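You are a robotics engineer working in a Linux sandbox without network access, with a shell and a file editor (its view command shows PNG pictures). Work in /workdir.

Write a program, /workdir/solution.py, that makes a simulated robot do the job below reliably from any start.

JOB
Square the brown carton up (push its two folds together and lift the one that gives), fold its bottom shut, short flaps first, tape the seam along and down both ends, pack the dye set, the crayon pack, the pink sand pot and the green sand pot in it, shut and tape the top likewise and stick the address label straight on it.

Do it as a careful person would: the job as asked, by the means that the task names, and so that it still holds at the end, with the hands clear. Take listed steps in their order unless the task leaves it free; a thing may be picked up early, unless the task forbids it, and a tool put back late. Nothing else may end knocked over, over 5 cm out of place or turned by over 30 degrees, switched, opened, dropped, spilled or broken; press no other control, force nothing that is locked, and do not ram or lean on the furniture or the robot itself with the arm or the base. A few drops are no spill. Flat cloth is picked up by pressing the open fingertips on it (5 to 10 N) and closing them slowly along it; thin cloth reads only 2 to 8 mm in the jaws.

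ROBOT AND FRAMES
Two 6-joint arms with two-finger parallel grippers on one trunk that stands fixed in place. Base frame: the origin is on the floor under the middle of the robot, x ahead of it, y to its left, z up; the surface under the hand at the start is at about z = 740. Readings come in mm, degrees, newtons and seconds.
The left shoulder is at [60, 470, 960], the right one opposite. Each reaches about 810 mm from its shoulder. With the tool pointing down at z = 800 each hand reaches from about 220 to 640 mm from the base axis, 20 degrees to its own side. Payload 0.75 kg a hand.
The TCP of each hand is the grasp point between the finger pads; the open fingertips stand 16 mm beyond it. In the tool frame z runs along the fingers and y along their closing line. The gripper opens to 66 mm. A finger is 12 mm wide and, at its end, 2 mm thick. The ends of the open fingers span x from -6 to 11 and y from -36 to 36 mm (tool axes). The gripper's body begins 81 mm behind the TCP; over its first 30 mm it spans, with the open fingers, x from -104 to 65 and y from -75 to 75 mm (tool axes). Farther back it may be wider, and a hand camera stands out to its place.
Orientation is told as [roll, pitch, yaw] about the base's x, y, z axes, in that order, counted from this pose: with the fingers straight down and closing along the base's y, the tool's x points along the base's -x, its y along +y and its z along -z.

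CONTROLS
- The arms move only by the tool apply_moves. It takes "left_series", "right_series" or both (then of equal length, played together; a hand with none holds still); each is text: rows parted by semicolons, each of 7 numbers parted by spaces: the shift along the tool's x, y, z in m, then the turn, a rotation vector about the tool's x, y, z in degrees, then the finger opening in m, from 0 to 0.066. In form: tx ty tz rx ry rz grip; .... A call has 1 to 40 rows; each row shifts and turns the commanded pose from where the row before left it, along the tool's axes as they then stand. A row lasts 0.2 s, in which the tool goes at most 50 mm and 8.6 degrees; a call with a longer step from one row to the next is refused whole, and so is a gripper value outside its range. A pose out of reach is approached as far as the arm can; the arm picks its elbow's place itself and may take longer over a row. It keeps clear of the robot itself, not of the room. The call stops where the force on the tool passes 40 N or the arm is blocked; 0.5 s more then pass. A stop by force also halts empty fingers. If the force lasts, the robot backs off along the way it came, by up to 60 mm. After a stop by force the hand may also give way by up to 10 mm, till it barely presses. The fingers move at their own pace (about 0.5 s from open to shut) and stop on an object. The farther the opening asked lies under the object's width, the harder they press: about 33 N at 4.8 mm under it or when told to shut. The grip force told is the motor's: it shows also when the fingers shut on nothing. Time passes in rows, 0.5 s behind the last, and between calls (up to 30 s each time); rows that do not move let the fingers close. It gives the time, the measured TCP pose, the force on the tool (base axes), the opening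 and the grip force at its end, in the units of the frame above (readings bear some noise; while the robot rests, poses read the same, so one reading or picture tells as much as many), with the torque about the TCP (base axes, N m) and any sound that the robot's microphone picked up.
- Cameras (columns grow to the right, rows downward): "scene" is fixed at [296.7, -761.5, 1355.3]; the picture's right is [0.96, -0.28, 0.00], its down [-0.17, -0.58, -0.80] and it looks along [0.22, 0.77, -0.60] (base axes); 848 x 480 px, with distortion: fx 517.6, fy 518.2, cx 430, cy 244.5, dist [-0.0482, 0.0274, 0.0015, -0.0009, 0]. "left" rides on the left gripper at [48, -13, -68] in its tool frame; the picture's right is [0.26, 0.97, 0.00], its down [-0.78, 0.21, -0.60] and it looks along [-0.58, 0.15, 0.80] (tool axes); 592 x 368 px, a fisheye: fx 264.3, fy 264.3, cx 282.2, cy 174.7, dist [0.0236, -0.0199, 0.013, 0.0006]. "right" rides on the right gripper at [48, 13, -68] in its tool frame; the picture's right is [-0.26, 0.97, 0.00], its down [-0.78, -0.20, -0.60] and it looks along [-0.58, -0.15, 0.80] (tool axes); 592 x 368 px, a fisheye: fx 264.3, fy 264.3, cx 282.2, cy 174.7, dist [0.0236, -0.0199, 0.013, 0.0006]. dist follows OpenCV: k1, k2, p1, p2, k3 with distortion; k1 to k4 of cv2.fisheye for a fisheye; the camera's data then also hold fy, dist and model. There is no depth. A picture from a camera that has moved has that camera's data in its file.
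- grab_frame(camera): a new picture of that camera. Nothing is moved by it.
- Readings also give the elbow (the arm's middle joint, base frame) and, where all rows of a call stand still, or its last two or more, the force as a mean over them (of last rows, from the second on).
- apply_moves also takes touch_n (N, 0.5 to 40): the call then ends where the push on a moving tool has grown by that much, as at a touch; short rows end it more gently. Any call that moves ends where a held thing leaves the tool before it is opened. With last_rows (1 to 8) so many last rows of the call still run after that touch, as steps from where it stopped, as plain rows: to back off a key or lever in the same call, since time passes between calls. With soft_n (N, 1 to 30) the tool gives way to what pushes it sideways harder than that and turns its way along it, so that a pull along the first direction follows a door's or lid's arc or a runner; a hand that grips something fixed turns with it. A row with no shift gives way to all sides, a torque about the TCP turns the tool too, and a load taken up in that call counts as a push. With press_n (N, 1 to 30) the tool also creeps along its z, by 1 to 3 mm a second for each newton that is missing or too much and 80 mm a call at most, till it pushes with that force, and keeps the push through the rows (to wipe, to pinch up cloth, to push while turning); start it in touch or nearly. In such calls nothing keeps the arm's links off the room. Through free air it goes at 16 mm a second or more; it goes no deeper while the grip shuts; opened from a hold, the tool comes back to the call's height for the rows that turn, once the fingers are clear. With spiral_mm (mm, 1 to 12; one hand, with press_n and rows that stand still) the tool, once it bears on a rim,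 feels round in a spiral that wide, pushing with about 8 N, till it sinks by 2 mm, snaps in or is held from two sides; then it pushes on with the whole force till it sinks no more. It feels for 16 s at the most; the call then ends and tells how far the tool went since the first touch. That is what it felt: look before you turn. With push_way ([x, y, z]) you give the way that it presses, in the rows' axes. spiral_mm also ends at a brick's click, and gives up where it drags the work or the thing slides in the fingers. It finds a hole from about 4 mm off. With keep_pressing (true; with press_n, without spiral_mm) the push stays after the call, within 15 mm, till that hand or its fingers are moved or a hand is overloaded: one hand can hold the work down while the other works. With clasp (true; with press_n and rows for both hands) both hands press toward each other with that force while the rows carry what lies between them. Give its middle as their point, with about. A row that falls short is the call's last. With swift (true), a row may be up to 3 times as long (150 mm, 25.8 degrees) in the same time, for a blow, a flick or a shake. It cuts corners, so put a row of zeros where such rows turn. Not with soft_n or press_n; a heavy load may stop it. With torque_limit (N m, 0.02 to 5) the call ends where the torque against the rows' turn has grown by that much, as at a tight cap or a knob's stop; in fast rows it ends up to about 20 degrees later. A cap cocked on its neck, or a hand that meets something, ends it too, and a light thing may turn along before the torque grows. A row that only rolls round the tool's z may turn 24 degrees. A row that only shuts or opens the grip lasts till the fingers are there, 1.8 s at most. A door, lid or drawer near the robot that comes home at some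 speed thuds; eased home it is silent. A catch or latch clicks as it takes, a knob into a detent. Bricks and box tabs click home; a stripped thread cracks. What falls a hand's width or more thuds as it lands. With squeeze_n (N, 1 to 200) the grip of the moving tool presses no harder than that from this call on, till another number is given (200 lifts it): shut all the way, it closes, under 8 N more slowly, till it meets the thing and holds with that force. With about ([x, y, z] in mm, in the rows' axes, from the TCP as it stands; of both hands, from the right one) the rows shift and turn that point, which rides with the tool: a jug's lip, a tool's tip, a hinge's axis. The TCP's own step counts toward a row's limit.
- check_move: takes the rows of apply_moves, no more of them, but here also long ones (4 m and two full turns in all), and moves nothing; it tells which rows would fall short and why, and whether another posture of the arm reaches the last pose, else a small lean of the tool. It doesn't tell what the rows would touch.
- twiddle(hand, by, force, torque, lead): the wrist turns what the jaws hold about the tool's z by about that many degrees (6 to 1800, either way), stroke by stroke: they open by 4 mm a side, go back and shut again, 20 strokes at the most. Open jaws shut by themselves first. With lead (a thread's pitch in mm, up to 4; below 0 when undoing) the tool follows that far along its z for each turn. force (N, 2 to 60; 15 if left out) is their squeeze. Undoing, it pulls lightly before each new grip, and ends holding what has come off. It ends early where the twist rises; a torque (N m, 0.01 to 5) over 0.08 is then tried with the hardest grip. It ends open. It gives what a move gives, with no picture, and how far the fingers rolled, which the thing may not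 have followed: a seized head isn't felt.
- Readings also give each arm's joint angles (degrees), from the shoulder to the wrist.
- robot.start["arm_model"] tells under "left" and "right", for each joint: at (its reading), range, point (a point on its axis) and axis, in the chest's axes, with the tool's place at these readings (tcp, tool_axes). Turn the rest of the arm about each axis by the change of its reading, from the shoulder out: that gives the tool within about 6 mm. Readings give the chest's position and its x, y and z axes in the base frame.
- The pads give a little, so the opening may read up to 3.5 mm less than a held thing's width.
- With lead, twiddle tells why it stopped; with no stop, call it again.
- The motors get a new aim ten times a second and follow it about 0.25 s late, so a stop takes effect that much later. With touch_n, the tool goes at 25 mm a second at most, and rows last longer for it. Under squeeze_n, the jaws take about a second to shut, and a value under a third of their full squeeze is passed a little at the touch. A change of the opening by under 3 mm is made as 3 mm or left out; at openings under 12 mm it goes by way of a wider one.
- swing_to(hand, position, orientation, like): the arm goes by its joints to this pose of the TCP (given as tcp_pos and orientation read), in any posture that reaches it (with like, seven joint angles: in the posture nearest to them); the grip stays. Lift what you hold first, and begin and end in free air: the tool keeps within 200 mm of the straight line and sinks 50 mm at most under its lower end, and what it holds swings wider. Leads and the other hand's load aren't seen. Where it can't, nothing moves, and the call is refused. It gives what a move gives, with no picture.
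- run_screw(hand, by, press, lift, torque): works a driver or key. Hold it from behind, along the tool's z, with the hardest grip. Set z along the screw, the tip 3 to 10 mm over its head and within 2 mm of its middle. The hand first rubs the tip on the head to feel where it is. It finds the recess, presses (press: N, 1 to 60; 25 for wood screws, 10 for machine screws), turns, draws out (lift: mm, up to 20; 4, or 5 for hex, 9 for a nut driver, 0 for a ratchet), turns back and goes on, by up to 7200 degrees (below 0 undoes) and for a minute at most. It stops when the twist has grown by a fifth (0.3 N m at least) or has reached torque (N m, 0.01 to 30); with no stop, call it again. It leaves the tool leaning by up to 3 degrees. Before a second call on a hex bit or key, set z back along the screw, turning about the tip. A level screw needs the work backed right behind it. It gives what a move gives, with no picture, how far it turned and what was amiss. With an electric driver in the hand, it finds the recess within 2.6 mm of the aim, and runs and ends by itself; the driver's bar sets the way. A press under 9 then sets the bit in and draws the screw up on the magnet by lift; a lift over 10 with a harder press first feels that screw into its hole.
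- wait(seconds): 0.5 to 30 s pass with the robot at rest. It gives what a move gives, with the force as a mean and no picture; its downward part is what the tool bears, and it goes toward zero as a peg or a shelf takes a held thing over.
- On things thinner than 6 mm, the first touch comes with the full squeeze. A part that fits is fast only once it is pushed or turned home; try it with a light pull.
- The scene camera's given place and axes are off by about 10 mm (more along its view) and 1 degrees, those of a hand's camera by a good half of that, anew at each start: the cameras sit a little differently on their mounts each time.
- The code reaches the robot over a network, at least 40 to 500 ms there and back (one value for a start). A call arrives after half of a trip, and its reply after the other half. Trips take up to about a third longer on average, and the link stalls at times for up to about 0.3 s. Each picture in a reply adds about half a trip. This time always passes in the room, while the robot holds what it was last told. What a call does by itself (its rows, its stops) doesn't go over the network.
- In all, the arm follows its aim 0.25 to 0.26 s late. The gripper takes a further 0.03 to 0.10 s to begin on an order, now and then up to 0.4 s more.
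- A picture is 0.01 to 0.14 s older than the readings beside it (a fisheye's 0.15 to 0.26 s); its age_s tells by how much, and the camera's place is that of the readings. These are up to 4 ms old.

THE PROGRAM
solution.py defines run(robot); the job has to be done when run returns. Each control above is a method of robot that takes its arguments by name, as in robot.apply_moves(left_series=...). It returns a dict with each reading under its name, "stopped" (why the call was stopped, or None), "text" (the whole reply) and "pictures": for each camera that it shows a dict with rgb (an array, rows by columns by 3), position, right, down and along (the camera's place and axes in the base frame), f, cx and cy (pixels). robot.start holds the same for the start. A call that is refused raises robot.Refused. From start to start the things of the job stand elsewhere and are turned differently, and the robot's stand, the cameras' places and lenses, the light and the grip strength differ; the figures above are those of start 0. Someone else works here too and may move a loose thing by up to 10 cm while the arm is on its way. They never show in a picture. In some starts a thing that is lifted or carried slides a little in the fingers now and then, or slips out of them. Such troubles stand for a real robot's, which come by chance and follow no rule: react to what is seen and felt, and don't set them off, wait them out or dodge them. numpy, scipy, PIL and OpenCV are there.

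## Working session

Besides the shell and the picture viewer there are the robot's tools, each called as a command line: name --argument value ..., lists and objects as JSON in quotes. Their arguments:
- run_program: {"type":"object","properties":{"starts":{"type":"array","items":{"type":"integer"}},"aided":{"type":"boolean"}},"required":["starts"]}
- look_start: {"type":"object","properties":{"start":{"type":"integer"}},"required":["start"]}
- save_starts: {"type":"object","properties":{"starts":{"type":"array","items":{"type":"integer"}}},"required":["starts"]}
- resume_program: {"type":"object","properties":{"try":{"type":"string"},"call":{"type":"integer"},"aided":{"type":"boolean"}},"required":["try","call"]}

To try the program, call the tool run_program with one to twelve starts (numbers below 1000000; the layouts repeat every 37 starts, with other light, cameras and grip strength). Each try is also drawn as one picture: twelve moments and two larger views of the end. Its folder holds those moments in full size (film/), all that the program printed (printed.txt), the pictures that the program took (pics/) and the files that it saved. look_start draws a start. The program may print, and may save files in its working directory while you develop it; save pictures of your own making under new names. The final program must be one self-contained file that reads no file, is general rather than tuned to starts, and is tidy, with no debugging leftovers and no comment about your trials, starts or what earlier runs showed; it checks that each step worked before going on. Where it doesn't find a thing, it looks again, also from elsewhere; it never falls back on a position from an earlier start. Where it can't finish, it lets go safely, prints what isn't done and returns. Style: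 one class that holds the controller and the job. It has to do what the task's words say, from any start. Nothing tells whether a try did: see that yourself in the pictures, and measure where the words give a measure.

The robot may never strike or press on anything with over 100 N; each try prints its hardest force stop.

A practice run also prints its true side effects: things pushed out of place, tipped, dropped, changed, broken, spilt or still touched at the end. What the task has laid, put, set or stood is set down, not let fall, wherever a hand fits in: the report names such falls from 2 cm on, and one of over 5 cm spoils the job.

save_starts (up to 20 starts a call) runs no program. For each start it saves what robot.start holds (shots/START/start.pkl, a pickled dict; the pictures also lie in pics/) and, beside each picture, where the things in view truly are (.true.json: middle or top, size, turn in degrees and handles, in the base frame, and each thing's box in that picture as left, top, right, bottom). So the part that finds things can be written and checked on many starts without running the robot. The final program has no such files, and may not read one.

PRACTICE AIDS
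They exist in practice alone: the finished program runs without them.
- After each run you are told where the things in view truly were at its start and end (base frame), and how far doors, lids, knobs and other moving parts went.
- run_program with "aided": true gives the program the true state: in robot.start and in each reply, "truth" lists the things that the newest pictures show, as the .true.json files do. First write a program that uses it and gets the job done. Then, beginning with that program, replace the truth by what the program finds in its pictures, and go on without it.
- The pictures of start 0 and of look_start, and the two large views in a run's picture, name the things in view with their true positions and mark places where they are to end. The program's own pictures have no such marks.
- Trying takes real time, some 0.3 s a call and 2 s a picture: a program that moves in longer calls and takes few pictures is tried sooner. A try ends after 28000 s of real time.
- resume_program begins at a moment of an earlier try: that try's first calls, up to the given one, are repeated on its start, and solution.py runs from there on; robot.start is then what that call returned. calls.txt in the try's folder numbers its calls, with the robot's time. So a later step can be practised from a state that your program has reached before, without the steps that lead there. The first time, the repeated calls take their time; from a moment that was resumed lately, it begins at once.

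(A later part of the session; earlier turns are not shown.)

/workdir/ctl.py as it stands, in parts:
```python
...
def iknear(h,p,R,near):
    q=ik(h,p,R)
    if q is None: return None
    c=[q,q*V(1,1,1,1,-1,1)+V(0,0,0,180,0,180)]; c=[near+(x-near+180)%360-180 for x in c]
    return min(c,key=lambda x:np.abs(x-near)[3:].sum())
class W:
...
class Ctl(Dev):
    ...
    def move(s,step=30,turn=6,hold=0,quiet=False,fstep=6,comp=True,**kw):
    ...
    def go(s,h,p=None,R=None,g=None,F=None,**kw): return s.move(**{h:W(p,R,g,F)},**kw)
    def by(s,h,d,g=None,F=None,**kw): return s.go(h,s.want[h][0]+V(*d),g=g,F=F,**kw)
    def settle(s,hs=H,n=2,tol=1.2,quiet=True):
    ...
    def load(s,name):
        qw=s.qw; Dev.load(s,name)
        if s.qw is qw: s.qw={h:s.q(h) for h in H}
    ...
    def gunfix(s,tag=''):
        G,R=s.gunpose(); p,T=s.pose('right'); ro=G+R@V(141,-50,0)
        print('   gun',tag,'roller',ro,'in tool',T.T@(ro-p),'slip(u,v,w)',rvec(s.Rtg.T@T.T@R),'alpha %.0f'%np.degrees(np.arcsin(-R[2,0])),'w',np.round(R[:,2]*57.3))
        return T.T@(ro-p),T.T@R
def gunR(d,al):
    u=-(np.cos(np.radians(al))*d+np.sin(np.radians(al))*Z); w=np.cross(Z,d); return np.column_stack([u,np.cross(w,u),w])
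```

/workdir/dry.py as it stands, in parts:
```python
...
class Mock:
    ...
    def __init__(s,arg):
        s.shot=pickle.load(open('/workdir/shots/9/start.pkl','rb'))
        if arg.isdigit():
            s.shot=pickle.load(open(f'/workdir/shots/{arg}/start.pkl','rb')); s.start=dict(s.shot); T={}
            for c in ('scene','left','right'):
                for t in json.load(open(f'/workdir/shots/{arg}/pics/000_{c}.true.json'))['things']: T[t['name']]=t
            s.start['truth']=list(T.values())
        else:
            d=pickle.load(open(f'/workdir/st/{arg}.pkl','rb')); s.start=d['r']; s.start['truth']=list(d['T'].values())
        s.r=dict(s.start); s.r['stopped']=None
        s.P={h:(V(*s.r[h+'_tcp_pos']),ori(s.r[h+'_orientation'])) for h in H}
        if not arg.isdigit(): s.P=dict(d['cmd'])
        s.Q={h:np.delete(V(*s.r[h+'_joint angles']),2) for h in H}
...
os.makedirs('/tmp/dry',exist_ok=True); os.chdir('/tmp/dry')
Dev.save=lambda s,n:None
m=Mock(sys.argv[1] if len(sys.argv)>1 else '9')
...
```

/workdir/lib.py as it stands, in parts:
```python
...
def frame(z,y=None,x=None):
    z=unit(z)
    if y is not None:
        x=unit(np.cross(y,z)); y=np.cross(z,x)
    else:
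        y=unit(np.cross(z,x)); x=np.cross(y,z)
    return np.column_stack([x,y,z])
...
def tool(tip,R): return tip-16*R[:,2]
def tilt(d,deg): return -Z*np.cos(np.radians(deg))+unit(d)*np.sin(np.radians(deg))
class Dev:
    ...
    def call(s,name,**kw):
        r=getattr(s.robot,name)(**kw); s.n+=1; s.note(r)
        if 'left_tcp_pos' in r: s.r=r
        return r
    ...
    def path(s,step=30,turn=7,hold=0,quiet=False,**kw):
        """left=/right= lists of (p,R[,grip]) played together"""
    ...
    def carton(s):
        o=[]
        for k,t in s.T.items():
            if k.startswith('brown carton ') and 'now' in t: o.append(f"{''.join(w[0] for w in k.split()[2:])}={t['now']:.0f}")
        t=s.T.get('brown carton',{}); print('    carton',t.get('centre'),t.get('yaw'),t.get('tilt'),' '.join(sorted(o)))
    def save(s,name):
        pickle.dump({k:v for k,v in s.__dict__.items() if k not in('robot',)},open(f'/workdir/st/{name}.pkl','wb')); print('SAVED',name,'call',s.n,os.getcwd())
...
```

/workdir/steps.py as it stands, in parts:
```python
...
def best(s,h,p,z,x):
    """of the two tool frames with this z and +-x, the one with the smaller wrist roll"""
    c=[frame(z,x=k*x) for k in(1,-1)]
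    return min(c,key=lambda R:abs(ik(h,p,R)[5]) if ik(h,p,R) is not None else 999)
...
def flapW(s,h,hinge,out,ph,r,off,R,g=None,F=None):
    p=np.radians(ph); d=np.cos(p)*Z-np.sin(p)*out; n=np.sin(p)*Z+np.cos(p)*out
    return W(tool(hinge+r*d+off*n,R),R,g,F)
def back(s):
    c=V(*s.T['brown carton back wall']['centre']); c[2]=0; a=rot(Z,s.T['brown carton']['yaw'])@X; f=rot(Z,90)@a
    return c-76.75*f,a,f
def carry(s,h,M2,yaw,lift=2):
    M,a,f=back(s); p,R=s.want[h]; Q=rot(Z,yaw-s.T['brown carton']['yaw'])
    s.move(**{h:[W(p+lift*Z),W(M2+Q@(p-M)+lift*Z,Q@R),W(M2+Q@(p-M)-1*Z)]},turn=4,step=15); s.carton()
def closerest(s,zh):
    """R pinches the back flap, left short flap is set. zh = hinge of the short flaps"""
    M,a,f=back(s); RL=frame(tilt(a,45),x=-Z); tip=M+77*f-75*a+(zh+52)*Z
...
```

```bash
cd /workdir
cat >> steps.py <<'E'
def overbend(s,h,side,zh,k=1,hold=8):
    M,a,f=back(s); hr=M+110*side*a+zh*Z+25*k*f; RR=frame(tilt(k*f,10),x=-k*f)
    wr=lambda ph,r=45,off=6: flapW(s,h,hr,side*a,ph,r,off,RR,0)
    s.move(**{h:[wr(40,125),wr(50,55,25)]},quiet=True); s.settle(h)
    for ph in (90,115,140,165):
        s.move(**{h:wr(ph)},step=8); s.carton()
    s.call('wait',seconds=hold); s.carton()
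    s.move(**{h:[wr(130),wr(100),wr(80,50,40),wr(40,125)]},step=20,quiet=True); s.carton()
def longflaps(s,zh):
    M,a,f=back(s); RL=frame(tilt(a,45),x=-Z); tip=M+77*f-50*a+(zh+50)*Z
    s.move(left=[W(tool(tip+70*Z-20*a,RL),RL,50),W(tool(tip,RL))],step=20,quiet=True); s.settle('left'); s.go('left',g=0,hold=1); s.carton()
    M,a,f=back(s); hg=M-75*f-10*a+(zh+4)*Z; RF=best(s,'right',hg,tilt(f,35),Z)
    w=lambda ph,r=50,off=7,da=0: flapW(s,'right',hg+da*a,-f,ph,r,off,RF,56)
    s.move(right=[W(s.want['right'][0]+20*Z),w(0,110,30),w(0,55,25)],quiet=True)
    for ph in (10,30,50,70,90):
        s.move(right=w(ph),left=W(F=-(2 if ph<80 else 0)*f),step=8); s.carton()
    s.move(right=[w(70,50,20),w(70,50,20,50),w(90,50,7,50)],step=15)
    s.go('right',F=-8*Z); s.carton(); s.save('front')
    s.go('left',g=66,hold=2,quiet=True)
    M,a,f=back(s); hb=M+75*f-60*a+(zh+4)*Z
    wl=lambda ph,r=48,off=5,F=None: flapW(s,'left',hb-33*f,f,ph,r,off,RL,66,F)
    for ph,r,F in ((0,52,2),(20,52,3),(40,50,3),(60,46,2),(80,42,1),(90,42,0)):
        s.move(left=wl(ph,r,F=-F*f),step=8); s.carton()
    s.go('left',F=-10*Z); s.carton()
    s.move(right=W(s.want['right'][0]+100*Z-50*f,F=0*Z),quiet=True); s.carton()
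E
cat > solution.py <<'E'
import sys; sys.path.insert(0,'/workdir')
from steps import *
def run(robot):
    s=Ctl(robot); s.load('rover'); M,a,f=back(s); print(M,a,f); zh=908
    s.go('left',g=50,hold=1,quiet=True); s.by('left',60*Z-130*a,quiet=True); s.carton()
    overbend(s,'right',-1,zh); s.save('bothover')
    s.by('right',-100*f+30*Z,quiet=True)
    longflaps(s,zh); s.pic('scene'); s.save('closed')
E
python3 dry.py rover
```

```text
dry ok, time 279.5999999999998
```

resume_program --try "035_start9" --call 94 --aided true

```text
start 9: the program ran to its end; ended at 279 s after 32 calls; force stops 0; side effects: party carton back bottom is still touched; picture: runs/036_start9/film.png
truly, at the start (base frame, mm): brown carton middle [437.0, -64.0, 742.0], turned -93.0 degrees; dye set middle [321.0, 134.0, 756.0], turned 102.0 degrees; brown carton inside top [395.0, -62.0, 818.0], turned -93.0 degrees; crayon pack middle [460.0, 193.0, 751.0], turned 107.0 degrees; sand pot middle [335.0, 304.0, 759.0], turned -78.0 degrees; sand pot middle [422.0, 339.0, 759.0], turned -13.0 degrees; address label middle [611.0, 151.0, 815.0], turned -103.0 degrees; brown carton left bottom flap middle [356.0, -25.0, 748.0], turned to 0.0 degrees (shut 90.0, open 0.0); brown carton front bottom flap middle [351.0, -60.0, 742.0], turned to 0.0 degrees (shut 90.0, open 0.0); brown carton left wall middle [439.0, -29.0, 748.0], turned to 2.0 degrees (shut 90.0, open 0.0); brown carton back bottom flap middle [343.0, -209.0, 751.0], turned to 0.0 degrees (shut 90.0, open 0.0); brown carton left top flap middle [521.0, -33.0, 748.0], turned to 0.0 degrees (shut 90.0, open 0.0); brown carton back wall middle [429.0, -214.0, 751.0], turned to 178.0 degrees (shut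 90.0, open 0.0); brown carton front top flap middle [523.0, -69.0, 742.0], turned to 0.0 degrees (shut 90.0, open 0.0); brown carton right bottom flap middle [345.0, -245.0, 744.0], turned to -0.0 degrees (shut 90.0, open 0.0); brown carton right wall middle [427.0, -249.0, 744.0], turned to 2.0 degrees (shut 90.0, open 0.0)
truly, at the end (base frame, mm): brown carton middle [337.0, -152.0, 864.0], turned -36.0 degrees; brown carton inside top [381.0, -90.0, 906.0], turned -36.0 degrees; crayon pack middle [461.0, 194.0, 751.0], turned 107.0 degrees; sand pot middle [422.0, 339.0, 759.0], turned -13.0 degrees; address label middle [611.0, 151.0, 815.0], turned -103.0 degrees; brown carton left bottom flap middle [323.0, -50.0, 908.0], turned to 90.2 degrees (shut 90.0, open 0.0); brown carton left wall middle [294.0, -27.0, 864.0], turned to 87.4 degrees (shut 90.0, open 0.0); brown carton back bottom flap middle [409.0, -63.0, 912.0], turned to 90.3 degrees (shut 90.0, open 0.0); brown carton front bottom flap middle [337.0, -152.0, 950.0], turned to 1.5 degrees (shut 90.0, open 0.0); brown carton back wall middle [432.0, -32.0, 864.0], turned to 92.6 degrees (shut 90.0, open 0.0); brown carton right bottom flap middle [445.0, -134.0, 908.0], turned to 90.0 degrees (shut 90.0, open 0.0); brown carton left top flap middle [293.0, -26.0, 781.0], turned to -1.2 degrees (shut 90.0, open 0.0); brown carton front top flap middle [339.0, -149.0, 778.0], turned to 5.7 degrees (shut 90.0, open 0.0); brown carton back top flap middle [431.0, -33.0, 778.0], turned to 2.4 degrees (shut 90.0, open 0.0); brown carton right wall middle [475.0, -157.0, 864.0], turned to 87.4 degrees (shut 90.0, open 0.0); brown carton right top flap middle [475.0, -157.0, 781.0], turned to 0.8 degrees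 (shut 90.0, open 0.0)
truly, parts that move: brown carton left bottom flap turns from 90 (shut) to 0 (open) degrees: 0 at the start, 0 to 133.1 on the way, 90.2 at the end; brown carton front bottom flap turns from 90 (shut) to 0 (open) degrees: 0 at the start, -1.4 to 12.8 on the way, 1.5 at the end; brown carton left wall turns from 90 (shut) to 0 (open) degrees: 2 at the start, 2 to 87.4 on the way, 87.4 at the end; brown carton back bottom flap turns from 90 (shut) to 0 (open) degrees: 0 at the start, 0 to 90.3 on the way, 90.3 at the end; brown carton left top flap turns from 90 (shut) to 0 (open) degrees: 0 at the start, -1.2 to 0 on the way, -1.2 at the end; brown carton back wall turns from 90 (shut) to 0 (open) degrees: 178 at the start, 92.6 to 178 on the way, 92.6 at the end; brown carton front top flap turns from 90 (shut) to 0 (open) degrees: 0 at the start, -1.1 to 6.8 on the way, 5.7 at the end; brown carton right bottom flap turns from 90 (shut) to 0 (open) degrees: -0 at the start, -0 to 147.4 on the way, 90 at the end
```

```bash
cd /workdir; bash lg
```

```text
[ 366.  -135.4    0. ] [ 0.7 -0.7  0. ] [0.7 0.7 0. ]
    carton [305.0, -181.0, 864.0] -48.0 90 bbf=1 btf=1 bw=93 fbf=-1 ftf=-0 lbf=63 ltf=-1 lw=87 rbf=122 rtf=1 rw=87
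[99|229]  r p=[339.2 -70.  933.4] e=[0.2 1.2 3.6] eo=[ 0.6  0.2 -0.1] F=[-1.6  0.9  4.4] g=0.0/18.2  
    carton [305.0, -182.0, 864.0] -48.0 90 bbf=1 btf=1 bw=93 fbf=-1 ftf=-0 lbf=82 ltf=-1 lw=87 rbf=108 rtf=1 rw=87
[100|231]  r p=[339.1 -68.9 913.9] e=[1.2 1.  3.7] eo=[ 0.8  0.  -0.1] F=[0.8 1.2 5.6] g=0.0/18.5  
    carton [305.0, -181.0, 864.0] -48.0 90 bbf=1 btf=1 bw=93 fbf=-1 ftf=-0 lbf=107 ltf=-1 lw=87 rbf=92 rtf=1 rw=87
[101|232]  r p=[334.6 -63.4 897. ] e=[ 3.3 -0.7  3.9] eo=[ 0.5 -0.2 -0.2] F=[1.  0.5 6.9] g=0.0/17.8  
    carton [305.0, -181.0, 864.0] -48.0 90 bbf=1 btf=1 bw=93 fbf=-1 ftf=-0 lbf=131 ltf=-1 lw=87 rbf=92 rtf=1 rw=87
[102|234]  r p=[325.6 -52.9 884. ] e=[ 5.1 -2.2  2.2] eo=[ 0.3 -0.2 -0.3] F=[-2.  -5.2  3.1] g=0.0/18.2  
    carton [293.0, -162.0, 864.0] -46.0 90 bbf=1 btf=1 bw=93 fbf=-1 ftf=-0 lbf=133 ltf=-1 lw=87 rbf=92 rtf=1 rw=87
    carton [293.0, -161.0, 864.0] -46.0 90 bbf=1 btf=1 bw=93 fbf=-1 ftf=-0 lbf=133 ltf=-1 lw=87 rbf=92 rtf=1 rw=87
    carton [293.0, -161.0, 864.0] -46.0 90 bbf=1 btf=1 bw=93 fbf=-1 ftf=0 lbf=91 ltf=-1 lw=87 rbf=92 rtf=1 rw=87
SAVED bothover call 104 /workdir/runs/036_start9
[108|253]  l p=[365.6 -15.9 969.3] e=[ 0.  -1.2 -0. ] eo=[-0.5  0.2  0.3] F=[-0.6  0.2  4.8] g=2.7/23.0  
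    carton [281.0, -171.0, 864.0] -46.0 90 bbf=1 btf=1 bw=93 fbf=-1 ftf=1 lbf=91 ltf=-1 lw=87 rbf=92 rtf=1 rw=87
[110|256]  l p=[366.6 -14.7 969.1] e=[ 1.   0.  -0.2] eo=[-0.1 -0.2  0.2] F=[0.9 3.7 4.3] g=2.7/22.7  
[110|256]  r p=[ 273.8 -175.4  973.1] e=[-0.8 -3.  -2.5] eo=[ 0.   0.8 -0.4] F=[-4.8 -5.9  0.4] g=56.4/0.2  
    carton [280.0, -169.0, 867.0] -47.0 91 bbf=3 btf=1 bw=93 fbf=6 ftf=1 lbf=91 ltf=-1 lw=87 rbf=92 rtf=1 rw=87
[111|258]  l p=[375.5  -8.9 968.9] e=[ 9.9  5.8 -0.4] eo=[ 0.1 -0.2  1.1] F=[3.4 3.8 2.3] g=2.7/23.2  
[111|258]  r p=[ 283.1 -164.   970.1] e=[-3.8 -3.6 -1.8] eo=[-0.4  0.7  0.3] F=[-8.  -7.8  1.9] g=56.4/0.1  
    carton [291.0, -166.0, 873.0] -46.0 94 bbf=6 btf=1 bw=93 fbf=9 ftf=1 lbf=91 ltf=-1 lw=87 rbf=92 rtf=1 rw=87
[112|259]  l p=[385.6  -1.6 968.6] e=[20.  13.1 -0.7] eo=[ 0.6 -0.7  1.8] F=[5.  5.8 1.3] g=2.7/22.9  
[112|259]  r p=[ 292.3 -153.2  959.3] e=[-5.3 -3.1 -3.3] eo=[-0.6  0.5  0.8] F=[ -9.8 -10.9   2. ] g=56.4/0.0  
    carton [305.0, -158.0, 872.0] -45.0 93 bbf=7 btf=5 bw=93 fbf=13 ftf=1 lbf=91 ltf=-1 lw=87 rbf=92 rtf=1 rw=87
[113|261]  l p=[393.7   4.3 968.5] e=[28.1 19.  -0.8] eo=[ 1.1 -1.1  2.3] F=[6.9 9.  2.1] g=3.0/22.9  
[113|261]  r p=[ 298.3 -145.2  944.6] e=[-7.1 -2.6 -4.2] eo=[-1.2  0.5  1.6] F=[-11.5 -13.3   3.1] g=56.4/0.1  
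    carton [318.0, -150.0, 865.0] -44.0 91 bbf=8 btf=8 bw=93 fbf=13 ftf=1 lbf=91 ltf=-1 lw=87 rbf=92 rtf=1 rw=87
[114|262]  l p=[400.5   9.9 968. ] e=[34.9 24.6 -1.3] eo=[ 1.8 -1.5  2.8] F=[6.2 9.1 4.6] g=3.2/22.8  
[114|262]  r p=[ 302.4 -141.4  927.1] e=[-6.9 -2.5 -5. ] eo=[-1.3  0.4  1.3] F=[-8.4 -7.   4.8] g=56.4/0.1  
    carton [326.0, -144.0, 865.0] -44.0 91 bbf=9 btf=8 bw=93 fbf=4 ftf=0 lbf=91 ltf=-1 lw=87 rbf=92 rtf=1 rw=87
[115|265]  r p=[ 341.8 -181.   927.6] e=[-2.2 -6.2 -4.5] eo=[-1.5  0.6  0.7] F=[-6.3 -8.8  3. ] g=56.2/0.0  
[116|266]  r p=[ 341.1 -182.6  923.1] e=[-2.9 -7.8 -9. ] eo=[-1.7  0.9  0.3] F=[-3.6 -3.6  5. ] g=56.2/0.2  
    carton [334.0, -153.0, 864.0] -40.0 90 bbf=7 btf=2 bw=93 fbf=2 ftf=1 lbf=91 ltf=-1 lw=87 rbf=91 rtf=1 rw=87
SAVED front call 116 /workdir/runs/036_start9
[118|269]  l p=[364.3  -9.6 971.7] e=[ 4.8  3.8 -3.6] eo=[0.5 0.  0.9] F=[ 5.8 -2.8  0.1] g=65.9/0.0  
    carton [335.0, -151.0, 864.0] -35.0 88 bbf=7 btf=1 bw=93 fbf=2 ftf=-0 lbf=91 ltf=-1 lw=87 rbf=89 rtf=1 rw=87
[119|271]  l p=[363.  -16.8 974.9] e=[14.6 10.8  1. ] eo=[ 0.2 -0.3  2.1] F=[-0.9 12.6  0.5] g=65.9/1.2  
    carton [337.0, -151.0, 864.0] -35.0 87 bbf=12 btf=1 bw=93 fbf=2 ftf=-1 lbf=91 ltf=-1 lw=87 rbf=89 rtf=1 rw=87
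[120|272]  l p=[356.8 -28.4 965.9] e=[17.8 11.2  1.1] eo=[ 0.3 -0.5  2.2] F=[ 1.  14.3  3.8] g=65.9/0.7  
    carton [337.0, -152.0, 864.0] -36.0 88 bbf=34 btf=1 bw=93 fbf=2 ftf=2 lbf=91 ltf=-1 lw=87 rbf=89 rtf=1 rw=87
[121|273]  l p=[353.  -35.  954.7] e=[19.5 11.7  4.1] eo=[ 0.2 -0.7  2. ] F=[ 0.6 10.7  5.1] g=65.9/0.6  
    carton [336.0, -153.0, 864.0] -36.0 89 bbf=50 btf=1 bw=93 fbf=2 ftf=5 lbf=91 ltf=-1 lw=87 rbf=89 rtf=1 rw=87
[122|274]  l p=[349.3 -40.5 942.3] e=[17.8  8.7  6.8] eo=[ 0.1 -1.   1.4] F=[2.5 4.7 7.1] g=65.9/0.4  
    carton [336.0, -154.0, 864.0] -36.0 90 bbf=68 btf=1 bw=93 fbf=2 ftf=7 lbf=91 ltf=-1 lw=87 rbf=89 rtf=1 rw=87
[123|276]  l p=[334.4 -50.  935.8] e=[3.8 0.4 7.5] eo=[-0.5 -0.8 -0.2] F=[0.8 0.2 7. ] g=65.9/0.4  
    carton [336.0, -153.0, 864.0] -36.0 90 bbf=81 btf=2 bw=93 fbf=2 ftf=6 lbf=91 ltf=-1 lw=87 rbf=90 rtf=1 rw=87
[124|277]  l p=[330.8 -49.2 926.2] e=[ 0.2  1.2 -2.1] eo=[ 0.8 -0.9 -1.1] F=[ 0.7 -1.2 11.8] g=65.9/0.2  
    carton [337.0, -152.0, 864.0] -36.0 90 bbf=90 btf=2 bw=93 fbf=2 ftf=6 lbf=90 ltf=-1 lw=87 rbf=90 rtf=1 rw=87
    carton [337.0, -152.0, 864.0] -36.0 90 bbf=90 btf=2 bw=93 fbf=2 ftf=6 lbf=90 ltf=-1 lw=87 rbf=90 rtf=1 rw=87
SAVED closed call 126 /workdir/runs/036_start9
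```

```bash
cd /workdir
cat > /tmp/reach.py <<'E'
import sys; sys.path.insert(0,'/workdir')
from steps import *
Rtg=frame(tilt(X,34),y=Y).T@np.eye(3); ro=V(-165,-42,98)
def pose(P,al,d): R=gunR(d,al)@Rtg.T; return P-R@ro,R
pts=np.array([[0,77,-80],[0,-77,-80],[0,77,-110],[0,-77,-110],[65,0,-90],[-112,30,-120],[-112,-30,-120],[0,35,-200],[0,-35,-200],[35,0,-200],[-35,0,-200]])
for al2 in (20,45):
  for yaw in (15,0,-15,-30,-45,-60,-75):
    row=''
    for M in [(380,-200),(380,-140),(380,-80),(380,-20),(420,-200),(420,-140),(420,-80),(420,-20)]:
        a=rot(Z,yaw)@X; Mm=V(*M,0); ok='';low=999;mg=999
        for zt in (915,847):
            q=None
            for s_,z,al in [(160,zt-45,88),(123,zt-45,88),(123,zt+12,88),(100,zt+12,60),(0,zt+12,50),(-110,zt+12,al2),(-125,zt-50,al2),(-150,zt-50,al2)]:
                p,R=pose(Mm+s_*a+z*Z,al,-a); q=ik('right',p,R) if q is None else iknear('right',p,R,q)
                if q is None: ok='R'; break
                if (q<LIM[:,0]).any() or (q>LIM[:,1]).any(): ok='L%d'%np.argmax((q<LIM[:,0])|(q>LIM[:,1])); break
                mg=min(mg,605-np.linalg.norm(p-200*R[:,2]-V(60,-470,960)))
                P=np.vstack([p+pts@R.T,p+R@Rtg@V(-110,-17,0)])
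                m=P[:,0]<185
                if m.any(): low=min(low,P[m,2].min())
            if ok: break
        row+=f'{ok or "%3.0f/%3.0f"%(mg,low-830):>9}'
    print(al2,f'{yaw:4}',row)
E
python3 /tmp/reach.py
```

```text
20   15         R        R        R        R        R        R        R        R
20    0    39/ 15   23/ 15    3/ 15        R    2/ 15        R        R        R
20  -15        L5       L5       L5       L5   52/ 15       L5       L5       L5
20  -30        L5       L5       L5       L5       L5       L5       L5       L5
20  -45        L5       L5       L5       L5       L5       L5       L5       L5
20  -60        L5       L5       L5        R       L5       L5       L5        R
20  -75        L5        R        R        R       L5        R        R        R
45   15         R        R        R        R        R        R        R        R
45    0    39/ 93   23/ 93    3/ 93        R       L3        R        R        R
45  -15        L5       L5       L5       L5   52/ 93       L5       L5       L5
45  -30        L5       L5       L5       L5       L5       L5       L5       L5
45  -45        L5       L5       L5       L5       L5       L5       L5       L5
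45  -60        L5       L5       L5        R       L5       L5       L5        R
45  -75        L5        R        R        R       L5        R        R        R
```

```bash
cd /workdir; cat > /tmp/reach2.py <<'E'
exec(open('/tmp/reach.py').read().split('for al2')[0])
for yaw,M in((0,(380,-160)),(-20,(400,-140)),(-45,(390,-140))):
    a=rot(Z,yaw)@X; Mm=V(*M,0); print(yaw,M)
    for zt in (915,847):
        for s_,z,al in [(123,zt-45,88),(123,zt+12,88),(100,zt+12,60),(0,zt+12,50),(-110,zt+12,30),(-125,zt-50,30)]:
            p,R=pose(Mm+s_*a+z*Z,al,-a); print('  ',s_,z,al,p,ik('right',p,R),ik('right',p,R,True))
R=frame(tilt(X,28),y=Y);print(ik('right',V(400,-520,760),R))
E
python3 /tmp/reach2.py
```

```text
0 (380, -160)
   123 870 88 [ 538.3 -149.  1062.9] [18.1 29.4 63.9 55.3 72.1 96. ] [  18.1   29.4   63.9 -124.7  -72.1  -84. ]
   123 927 88 [ 538.3 -149.  1119.9] [ 18.1  30.   51.9  52.9  78.7 105.4] [  18.1   30.    51.9 -127.1  -78.7  -74.6]
   100 927 60 [ 420.6 -149.  1113.9] [ 27.   -2.6 102.5  58.9  45.6  70.6] [  27.    -2.6  102.5 -121.1  -45.6 -109.4]
   0 927 50 [ 289.  -149.  1100.8] [ 44.6 -24.6 128.4  57.2  23.6  70. ] [  44.6  -24.6  128.4 -122.8  -23.6 -110. ]
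   -110 927 30 [ 125.1 -149.  1059.2] [ 101.6  -32.8  148.4  -95.    40.  -133.8] [101.6 -32.8 148.4  85.  -40.   46.2]
   -125 865 30 [ 110.1 -149.   997.2] [ 106.8  -21.5  155.4 -109.7   48.3 -109.4] [106.8 -21.5 155.4  70.3 -48.3  70.6]
   123 802 88 [ 538.3 -149.   994.9] [18.1 31.8 73.  59.  65.8 85.6] [  18.1   31.8   73.  -121.   -65.8  -94.4]
   123 859 88 [ 538.3 -149.  1051.9] [18.1 29.6 65.6 55.8 71.  94.2] [  18.1   29.6   65.6 -124.2  -71.   -85.8]
   100 859 60 [ 420.6 -149.  1045.9] [ 27.    1.  111.8  71.5  40.2  53.4] [  27.     1.   111.8 -108.5  -40.2 -126.6]
   0 859 50 [ 289.  -149.  1032.8] [ 44.6 -19.2 138.   94.9  19.8  29.7] [  44.6  -19.2  138.   -85.1  -19.8 -150.3]
   -110 859 30 [ 125.1 -149.   991.2] [ 101.6  -21.   156.6 -116.2   45.6 -105.2] [101.6 -21.  156.6  63.8 -45.6  74.8]
   -125 797 30 [ 110.1 -149.   929.2] [ 106.8   -2.4  159.9 -125.3   59.4  -83.4] [106.8  -2.4 159.9  54.7 -59.4  96.6]
-20 (400, -140)
   123 870 88 [ 552.5 -183.8 1062.9] [ 17.   19.3  80.   54.3  53.3 102.6] [  17.    19.3   80.  -125.7  -53.3  -77.4]
   123 927 88 [ 552.5 -183.8 1119.9] [ 17.   18.4  70.4  48.8  59.8 112.4] [  17.    18.4   70.4 -131.2  -59.8  -67.6]
   100 927 60 [ 441.9 -143.5 1113.9] [ 34.8  -4.4 104.5  37.1  24.3 102.4] [  34.8   -4.4  104.5 -142.9  -24.3  -77.6]
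   0 927 50 [ 318.3  -98.5 1100.8] [  60.8  -14.   119.3  -50.8   16.7 -169.6] [ 60.8 -14.  119.3 129.2 -16.7  10.4]
   -110 927 30 [ 164.2  -42.5 1059.2] [  98.1   -2.5  122.   -90.2   54.9 -129.6] [ 98.1  -2.5 122.   89.8 -54.9  50.4]
   -125 865 30 [150.1 -37.3 997.2] [ 100.5    6.   125.6  -96.9   57.6 -115.1] [100.5   6.  125.6  83.1 -57.6  64.9]
   123 802 88 [ 552.5 -183.8  994.9] [17.  22.8 88.1 62.5 47.2 89.8] [  17.    22.8   88.1 -117.5  -47.2  -90.2]
   123 859 88 [ 552.5 -183.8 1051.9] [ 17.   19.7  81.6  55.5  52.2 100.6] [  17.    19.7   81.6 -124.5  -52.2  -79.4]
   100 859 60 [ 441.9 -143.5 1045.9] [ 34.8  -0.7 113.8  65.1  15.9  72.8] [  34.8   -0.7  113.8 -114.9  -15.9 -107.2]
   0 859 50 [ 318.3  -98.5 1032.8] [  60.8   -8.7  128.1 -104.2   13.3 -114.6] [ 60.8  -8.7 128.1  75.8 -13.3  65.4]
   -110 859 30 [164.2 -42.5 991.2] [  98.1    5.7  127.6  -99.8   56.1 -112.8] [ 98.1   5.7 127.6  80.2 -56.1  67.2]
   -125 797 30 [150.1 -37.3 929.2] [ 100.5   16.5  128.4 -104.9   60.1  -99.8] [100.5  16.5 128.4  75.1 -60.1  80.2]
-45 (390, -140)
   123 870 88 [ 509.7 -244.1 1062.9] [ 18.7   0.1 106.4  47.4  28.4 119.3] [  18.7    0.1  106.4 -132.6  -28.4  -60.7]
   123 927 88 [ 509.7 -244.1 1119.9] [ 18.7  -2.   97.8  36.1  36.5 132.6] [  18.7   -2.    97.8 -143.9  -36.5  -47.4]
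   100 927 60 [ 426.5 -160.9 1113.9] [  47.8   -8.1  108.6  -44.3   27.3 -163.1] [ 47.8  -8.1 108.6 135.7 -27.3  16.9]
   0 927 50 [ 333.5  -67.9 1100.8] [  72.6    0.2  104.   -68.5   49.  -138.4] [ 72.6   0.2 104.  111.5 -49.   41.6]
   -110 927 30 [ 217.5   48.1 1059.2] [  93.4   25.6   81.7  -77.4   74.8 -140.4] [ 93.4  25.6  81.7 102.6 -74.8  39.6]
   -125 865 30 [206.9  58.7 997.2] [  94.6   32.2   83.3  -79.2   74.2 -131.9] [ 94.6  32.2  83.3 100.8 -74.2  48.1]
   123 802 88 [ 509.7 -244.1  994.9] [ 18.7   5.1 114.2  71.1  21.7  93.2] [  18.7    5.1  114.2 -108.9  -21.7  -86.8]
   123 859 88 [ 509.7 -244.1 1051.9] [ 18.7   0.7 107.9  50.3  27.1 115.9] [  18.7    0.7  107.9 -129.7  -27.1  -64.1]
   100 859 60 [ 426.5 -160.9 1045.9] [  47.8   -4.2  118.   -70.2   19.9 -135. ] [ 47.8  -4.2 118.  109.8 -19.9  45. ]
   0 859 50 [ 333.5  -67.9 1032.8] [  72.6    4.7  112.2  -79.9   45.5 -121.7] [ 72.6   4.7 112.2 100.1 -45.5  58.3]
   -110 859 30 [217.5  48.1 991.2] [  93.4   30.7   87.1  -80.4   72.8 -129.7] [ 93.4  30.7  87.1  99.6 -72.8  50.3]
   -125 797 30 [206.9  58.7 929.2] [  94.6   38.9   85.9  -81.9   72.7 -122.4] [ 94.6  38.9  85.9  98.1 -72.7  57.6]
[ -11.5   19.8  142.1  150.3   10.9 -160.9]
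```

```bash
cd /workdir; python3 - <<'E'
s=open('steps.py').read()
s=s[:s.index('def longflaps')]+'''def turnbox(s,zh,M2,yaw):
    M,a,f=back(s); tip=M-77*f+(zh+50)*Z; R=best(s,'right',tip,-Z,a)
    s.move(right=[W(tool(tip+70*Z,R),R,50),W(tool(tip,R))],step=20,quiet=True); s.go('right',g=0,hold=1)
    carry(s,'right',M2,yaw); s.go('right',g=50,hold=1,quiet=True); s.by('right',55*Z,quiet=True); s.carton()
def longflaps(s,zh):
    M,a,f=back(s); out={'left':f,'right':-f}; hg={h:M+75*out[h]+30*a+(zh+4)*Z for h in H}
    RL={h:best(s,h,hg[h],tilt(-out[h],45),Z) for h in H}
    w=lambda h,ph,r=52,off=7,F=0: flapW(s,h,hg[h],out[h],ph,r,off,RL[h],60,-F*(np.cos(np.radians(ph))*out[h]+np.sin(np.radians(ph))*Z))
    s.move(**{h:[w(h,0,115,40),w(h,0,58,30)] for h in H},quiet=True)
    for ph,F in ((0,0),(10,5),(30,7),(50,7),(70,7),(88,8)):
        s.move(**{h:w(h,ph,F=F) for h in H},step=8); s.carton()
    s.call('wait',seconds=8); s.carton()
    M,a,f=back(s); RT=frame(tilt(a,45),x=-Z); tip=M-65*a+(zh+7)*Z
    s.move(left=[w('left',60),w('left',40,90,20),W(tool(tip+75*Z+5*f,RT),RT,66)],quiet=True); s.carton(); s.settle('left')
    s.move(left=W(tool(tip+5*Z+5*f,RT),F=-5*Z),step=10); s.carton(); s.go('left',F=-12*Z); s.carton()
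    s.move(right=[W(s.want['right'][0]+30*Z,F=0*Z),W(s.want['right'][0]+100*Z-80*f)],quiet=True); s.carton()
def pickgun(s):
    R=ori([0,25,10]); s.go('right',V(420,-500,960),R,quiet=True); s.pic('right')
    t=s.T['red tape gun']; G=V(*t['centre']); u=rot(Z,t['yaw'])@X; v=np.cross(Z,u); Rg=np.column_stack([u,v,Z])
    R=frame(tilt(u,28),y=v); P=G-40*u-17*v; P[2]=746; P=tool(P,R); s.gunhome=(P,R)
    s.Rtg=frame(tilt(u,34),y=v).T@Rg
    s.go('right',P+70*Z,R,g=50,quiet=True); s.settle('right')
    s.go('right',P,step=15); s.go('right',g=0); s.gunfix()
    s.by('right',150*Z,F=4*Z,step=15); s.gunfix()
'''
open('steps.py','w').write(s)
E
cat > solution.py <<'E'
import sys; sys.path.insert(0,'/workdir')
from steps import *
def run(robot):
    s=Ctl(robot); s.load('bothover'); zh=908
    turnbox(s,zh,V(385,-140,0),-10)
    longflaps(s,zh); s.pic('scene'); s.save('closed')
E
python3 dry.py bothover
```

```text
Traceback (most recent call last):
  File "/workdir/dry.py", line 35, in <module>
    runpy.run_path('/workdir/solution.py')['run'](m)
    ~~~~~~~~~~~~~~~~~~~~~~~~~~~~~~~~~~~~~~~~~~~~~^^^
  File "/workdir/solution.py", line 6, in run
    longflaps(s,zh); s.pic('scene'); s.save('closed')
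    ~~~~~~~~~^^^^^^
  File "/workdir/steps.py", line 106, in longflaps
    s.move(**{h:[w(h,0,115,40),w(h,0,58,30)] for h in H},quiet=True)
    ~~~~~~^^^^^^^^^^^^^^^^^^^^^^^^^^^^^^^^^^^^^^^^^^^^^^^^^^^^^^^^^^
  File "/workdir/ctl.py", line 54, in move
    q=s.joints(h,p,R,q0); way=np.clip(way+(q-q0)/.12,-1,1) if comp else way; q0=q
  File "/workdir/ctl.py", line 21, in joints
    if q is None or (q<LIM[:,0]).any() or (q>LIM[:,1]).any(): raise RuntimeError(f'unreachable {h} {p} {rpy(R)} {q}')
                                                              ^^^^^^^^^^^^^^^^^^^^^^^^^^^^^^^^^^^^^^^^^^^^^^^^^^^^^^^
RuntimeError: unreachable left [ 426.4  -18.5 1036.8] [-25.5  30.1  17.6] None
```

```bash
cd /workdir; python3 - <<'E'
s=open('dry.py').read()
s=s.replace("s.r=dict(s.start); s.r['stopped']=None","s.r=dict(s.start); s.r['stopped']=None; s.r.pop('truth')")
s=s.replace("Dev.save=","os.environ['DRY']='1'\nDev.save=")
open('dry.py','w').write(s)
s=open('steps.py').read()
s=s.replace("turn=4,step=15); s.carton()\ndef closerest","turn=4,step=15); s.carton()\n    if os.environ.get('DRY'): s.T['brown carton']['yaw']=yaw; s.T['brown carton back wall']['centre']=M2+76.75*Q@f\ndef closerest")
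open('steps.py','w').write(s)
E
python3 dry.py bothover
```

```text
Traceback (most recent call last):
  File "/workdir/dry.py", line 36, in <module>
    runpy.run_path('/workdir/solution.py')['run'](m)
    ~~~~~~~~~~~~~~~~~~~~~~~~~~~~~~~~~~~~~~~~~~~~~^^^
  File "/workdir/solution.py", line 6, in run
    longflaps(s,zh); s.pic('scene'); s.save('closed')
    ~~~~~~~~~^^^^^^
  File "/workdir/steps.py", line 112, in longflaps
    s.move(left=[w('left',60),w('left',40,90,20),W(tool(tip+75*Z+5*f,RT),RT,66)],quiet=True); s.carton(); s.settle('left')
    ~~~~~~^^^^^^^^^^^^^^^^^^^^^^^^^^^^^^^^^^^^^^^^^^^^^^^^^^^^^^^^^^^^^^^^^^^^^^^^^^^^^^^^^^
  File "/workdir/ctl.py", line 54, in move
    q=s.joints(h,p,R,q0); way=np.clip(way+(q-q0)/.12,-1,1) if comp else way; q0=q
  File "/workdir/ctl.py", line 21, in joints
    if q is None or (q<LIM[:,0]).any() or (q>LIM[:,1]).any(): raise RuntimeError(f'unreachable {h} {p} {rpy(R)} {q}')
                                                              ^^^^^^^^^^^^^^^^^^^^^^^^^^^^^^^^^^^^^^^^^^^^^^^^^^^^^^^
RuntimeError: unreachable left [ 422.1 -102.1 1005.1] [   0.  -45. -100.] None
```

```bash
cd /workdir; sed -i "s/w('left',60),w('left',40,90,20),W/w('left',60),w('left',40,60,20),W/" steps.py; python3 dry.py bothover
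```

```text
Traceback (most recent call last):
  File "/workdir/dry.py", line 36, in <module>
    runpy.run_path('/workdir/solution.py')['run'](m)
    ~~~~~~~~~~~~~~~~~~~~~~~~~~~~~~~~~~~~~~~~~~~~~^^^
  File "/workdir/solution.py", line 6, in run
    longflaps(s,zh); s.pic('scene'); s.save('closed')
    ~~~~~~~~~^^^^^^
  File "/workdir/steps.py", line 112, in longflaps
    s.move(left=[w('left',60),w('left',40,60,20),W(tool(tip+75*Z+5*f,RT),RT,66)],quiet=True); s.carton(); s.settle('left')
    ~~~~~~^^^^^^^^^^^^^^^^^^^^^^^^^^^^^^^^^^^^^^^^^^^^^^^^^^^^^^^^^^^^^^^^^^^^^^^^^^^^^^^^^^
  File "/workdir/ctl.py", line 54, in move
    q=s.joints(h,p,R,q0); way=np.clip(way+(q-q0)/.12,-1,1) if comp else way; q0=q
  File "/workdir/ctl.py", line 21, in joints
    if q is None or (q<LIM[:,0]).any() or (q>LIM[:,1]).any(): raise RuntimeError(f'unreachable {h} {p} {rpy(R)} {q}')
                                                              ^^^^^^^^^^^^^^^^^^^^^^^^^^^^^^^^^^^^^^^^^^^^^^^^^^^^^^^
RuntimeError: unreachable left [ 310.7 -121.8 1001.3] [ -0. -45. -10.] None
```

```bash
cd /workdir; sed -i "s/RT=frame(tilt(a,45),x=-Z)/RT=frame(tilt(rot(Z,-30)@a,52),x=-Z)/" steps.py; python3 dry.py bothover
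```

```text
dry ok, time 295.79999999999984
```

resume_program --try "036_start9" --call 104 --aided true

```text
start 9: the program ran to its end; ended at 297 s after 20 calls; force stops 0; side effects: party carton back bottom is still touched; party carton front bottom is still touched; picture: runs/037_start9/film.png
truly, at the start (base frame, mm): brown carton middle [437.0, -64.0, 742.0], turned -93.0 degrees; dye set middle [321.0, 134.0, 756.0], turned 102.0 degrees; brown carton inside top [395.0, -62.0, 818.0], turned -93.0 degrees; crayon pack middle [460.0, 193.0, 751.0], turned 107.0 degrees; sand pot middle [335.0, 304.0, 759.0], turned -78.0 degrees; sand pot middle [422.0, 339.0, 759.0], turned -13.0 degrees; address label middle [611.0, 151.0, 815.0], turned -103.0 degrees; brown carton left bottom flap middle [356.0, -25.0, 748.0], turned to 0.0 degrees (shut 90.0, open 0.0); brown carton front bottom flap middle [351.0, -60.0, 742.0], turned to 0.0 degrees (shut 90.0, open 0.0); brown carton left wall middle [439.0, -29.0, 748.0], turned to 2.0 degrees (shut 90.0, open 0.0); brown carton back bottom flap middle [343.0, -209.0, 751.0], turned to 0.0 degrees (shut 90.0, open 0.0); brown carton left top flap middle [521.0, -33.0, 748.0], turned to 0.0 degrees (shut 90.0, open 0.0); brown carton back wall middle [429.0, -214.0, 751.0], turned to 178.0 degrees (shut 90.0, open 0.0); brown carton front top flap middle [523.0, -69.0, 742.0], turned to 0.0 degrees (shut 90.0, open 0.0); brown carton right bottom flap middle [345.0, -245.0, 744.0], turned to -0.0 degrees (shut 90.0, open 0.0); brown carton right wall middle [427.0, -249.0, 744.0], turned to 2.0 degrees (shut 90.0, open 0.0)
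truly, at the end (base frame, mm): brown carton middle [361.0, -223.0, 864.0], turned -13.0 degrees; dye set middle [321.0, 134.0, 756.0], turned 102.0 degrees; brown carton inside top [378.0, -148.0, 906.0], turned -13.0 degrees; crayon pack middle [461.0, 194.0, 751.0], turned 107.0 degrees; sand pot middle [335.0, 304.0, 759.0], turned -78.0 degrees; sand pot middle [422.0, 339.0, 759.0], turned -13.0 degrees; address label middle [611.0, 151.0, 815.0], turned -103.0 degrees; brown carton left bottom flap middle [309.0, -134.0, 908.0], turned to 90.8 degrees (shut 90.0, open 0.0); brown carton left wall middle [273.0, -124.0, 864.0], turned to 87.4 degrees (shut 90.0, open 0.0); brown carton front bottom flap middle [370.0, -186.0, 912.0], turned to 90.3 degrees (shut 90.0, open 0.0); brown carton back bottom flap middle [394.0, -112.0, 912.0], turned to 90.3 degrees (shut 90.0, open 0.0); brown carton back wall middle [402.0, -75.0, 864.0], turned to 92.6 degrees (shut 90.0, open 0.0); brown carton left top flap middle [272.0, -124.0, 782.0], turned to -1.2 degrees (shut 90.0, open 0.0); brown carton right bottom flap middle [454.0, -164.0, 907.0], turned to 91.8 degrees (shut 90.0, open 0.0); brown carton front top flap middle [362.0, -222.0, 778.0], turned to 2.4 degrees (shut 90.0, open 0.0); brown carton back top flap middle [402.0, -74.0, 778.0], turned to -1.0 degrees (shut 90.0, open 0.0)
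truly, parts that move: brown carton left bottom flap turns from 90 (shut) to 0 (open) degrees: 0 at the start, 0 to 133.1 on the way, 90.8 at the end; brown carton front bottom flap turns from 90 (shut) to 0 (open) degrees: 0 at the start, -1.4 to 90.3 on the way, 90.3 at the end; brown carton left wall turns from 90 (shut) to 0 (open) degrees: 2 at the start, 2 to 87.4 on the way, 87.4 at the end; brown carton back bottom flap turns from 90 (shut) to 0 (open) degrees: 0 at the start, 0 to 90.4 on the way, 90.3 at the end; brown carton left top flap turns from 90 (shut) to 0 (open) degrees: 0 at the start, -1.2 to 0 on the way, -1.2 at the end; brown carton back wall turns from 90 (shut) to 0 (open) degrees: 178 at the start, 92.6 to 178 on the way, 92.6 at the end; brown carton front top flap turns from 90 (shut) to 0 (open) degrees: 0 at the start, -0.3 to 5.7 on the way, 2.4 at the end; brown carton right bottom flap turns from 90 (shut) to 0 (open) degrees: -0 at the start, -0 to 122.2 on the way, 91.8 at the end
```

```bash
cd /workdir; bash lg
```

```text
[106|252]  r p=[ 298.  -167.4  974.3] e=[ 0.6 -1.6  0.3] eo=[0.2 0.2 0.2] F=[-0.4 -0.5  4.5] g=2.4/23.4  
[107|255]  r p=[ 370.9 -217.8  974.2] e=[0.5 1.4 1.2] eo=[ 0.4 -0.2 -0.7] F=[0.8 0.9 5.5] g=2.4/23.3  
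    carton [366.0, -214.0, 864.0] -12.0 90 bbf=1 btf=1 bw=93 fbf=0 ftf=0 lbf=91 ltf=-1 lw=87 rbf=92 rtf=1 rw=87
    carton [366.0, -214.0, 864.0] -12.0 90 bbf=1 btf=1 bw=93 fbf=0 ftf=0 lbf=91 ltf=-1 lw=87 rbf=92 rtf=1 rw=87
[112|271]  l p=[440.4 -53.4 978.9] e=[3.6 1.6 3.6] eo=[-0.6 -0.4 -0.1] F=[-6.9  9.4 -1.1] g=59.7/0.1  
[112|271]  r p=[ 399.9 -240.1  976.7] e=[ 1.9 -2.5  1.4] eo=[-0.7 -0.1 -1.2] F=[-3.8 -4.3  0.7] g=59.4/0.0  
    carton [366.0, -215.0, 864.0] -12.0 90 bbf=3 btf=1 bw=93 fbf=4 ftf=0 lbf=91 ltf=-1 lw=87 rbf=92 rtf=1 rw=87
[113|272]  l p=[440.3 -62.  978.2] e=[5.4 2.  2.5] eo=[-0.6 -0.8 -0.6] F=[-6.5 13.9 -0.6] g=59.7/0.0  
[113|272]  r p=[ 401.2 -231.   976.3] e=[ 1.3 -2.4  0.6] eo=[-0.6 -0.5 -0.8] F=[-5.4 -7.5  1. ] g=59.4/0.0  
    carton [366.0, -215.0, 864.0] -12.0 90 bbf=13 btf=1 bw=93 fbf=13 ftf=0 lbf=91 ltf=-1 lw=87 rbf=92 rtf=1 rw=87
[114|273]  l p=[442.2 -73.  970.2] e=[11.   8.4 -1.6] eo=[-0.3 -0.8 -0.1] F=[-6.6 16.1  1. ] g=59.7/0.0  
[114|273]  r p=[ 404.  -215.7  968.5] e=[ 0.4 -4.5 -3.3] eo=[-1.2 -0.1 -0.4] F=[-8.  -9.5 -1.7] g=59.7/0.5  
    carton [363.0, -222.0, 864.0] -13.0 90 bbf=18 btf=-0 bw=93 fbf=38 ftf=2 lbf=91 ltf=-1 lw=87 rbf=92 rtf=1 rw=87
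[115|275]  l p=[443.1 -84.8 960.6] e=[15.1 11.6 -1.5] eo=[ 0.  -0.4  0.4] F=[-4.4 12.8  3. ] g=59.7/0.0  
[115|275]  r p=[ 407.5 -202.9  958.2] e=[ 0.7 -6.7 -3.9] eo=[-1.4 -0.2 -0.7] F=[-5.5 -9.5  2.8] g=59.7/0.0  
    carton [363.0, -221.0, 864.0] -13.0 90 bbf=40 btf=0 bw=93 fbf=55 ftf=1 lbf=91 ltf=-1 lw=87 rbf=92 rtf=1 rw=87
[116|276]  l p=[439.1 -98.2 950.4] e=[13.4  9.1  2.7] eo=[-0.2  0.   0.8] F=[-1.6  9.3  8.5] g=59.9/0.0  
[116|276]  r p=[ 411.2 -191.   944.4] e=[ 2.1 -5.7 -3.3] eo=[-0.9  0.1 -0.9] F=[-4.7 -6.8  4.6] g=59.4/0.0  
    carton [361.0, -227.0, 864.0] -13.0 90 bbf=63 btf=-4 bw=93 fbf=77 ftf=6 lbf=91 ltf=-1 lw=87 rbf=92 rtf=1 rw=87
[117|278]  l p=[ 439.3 -102.   936.7] e=[14.7 10.5  4.6] eo=[-0.4  0.4  0.9] F=[ 0.8  5.9 13.9] g=60.2/1.2  
[117|278]  r p=[ 411.9 -188.4  929.9] e=[ 1.7 -8.3 -2.2] eo=[-1.3  0.4 -1.5] F=[-1.8 -5.4  9.5] g=59.4/0.0  
    carton [361.0, -227.0, 864.0] -13.0 90 bbf=90 btf=-4 bw=93 fbf=90 ftf=6 lbf=91 ltf=-1 lw=87 rbf=92 rtf=1 rw=87
    carton [361.0, -227.0, 864.0] -13.0 90 bbf=90 btf=-4 bw=93 fbf=90 ftf=6 lbf=91 ltf=-1 lw=87 rbf=92 rtf=1 rw=87
    carton [361.0, -224.0, 864.0] -13.0 90 bbf=53 btf=-2 bw=93 fbf=90 ftf=3 lbf=91 ltf=-1 lw=87 rbf=92 rtf=1 rw=87
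[121|294]  l p=[ 316.8 -125.   927.3] e=[ 2.5  0.7 -2.6] eo=[ 0.5 -0.6  0.2] F=[ 0.4 -0.9  7.1] g=65.6/0.1  
    carton [361.0, -224.0, 864.0] -13.0 90 bbf=89 btf=-2 bw=93 fbf=90 ftf=3 lbf=91 ltf=-1 lw=87 rbf=92 rtf=1 rw=87
[122|295]  l p=[ 316.6 -125.1  926.6] e=[ 2.3  0.6 -3.3] eo=[-0.   0.   0.7] F=[-0.3  1.8 12.6] g=65.6/0.2  
    carton [361.0, -224.0, 864.0] -13.0 90 bbf=90 btf=-2 bw=93 fbf=90 ftf=3 lbf=91 ltf=-1 lw=87 rbf=92 rtf=1 rw=87
    carton [361.0, -223.0, 864.0] -13.0 90 bbf=90 btf=-1 bw=93 fbf=90 ftf=2 lbf=91 ltf=-1 lw=87 rbf=92 rtf=1 rw=87
SAVED closed call 124 /workdir/runs/037_start9
```

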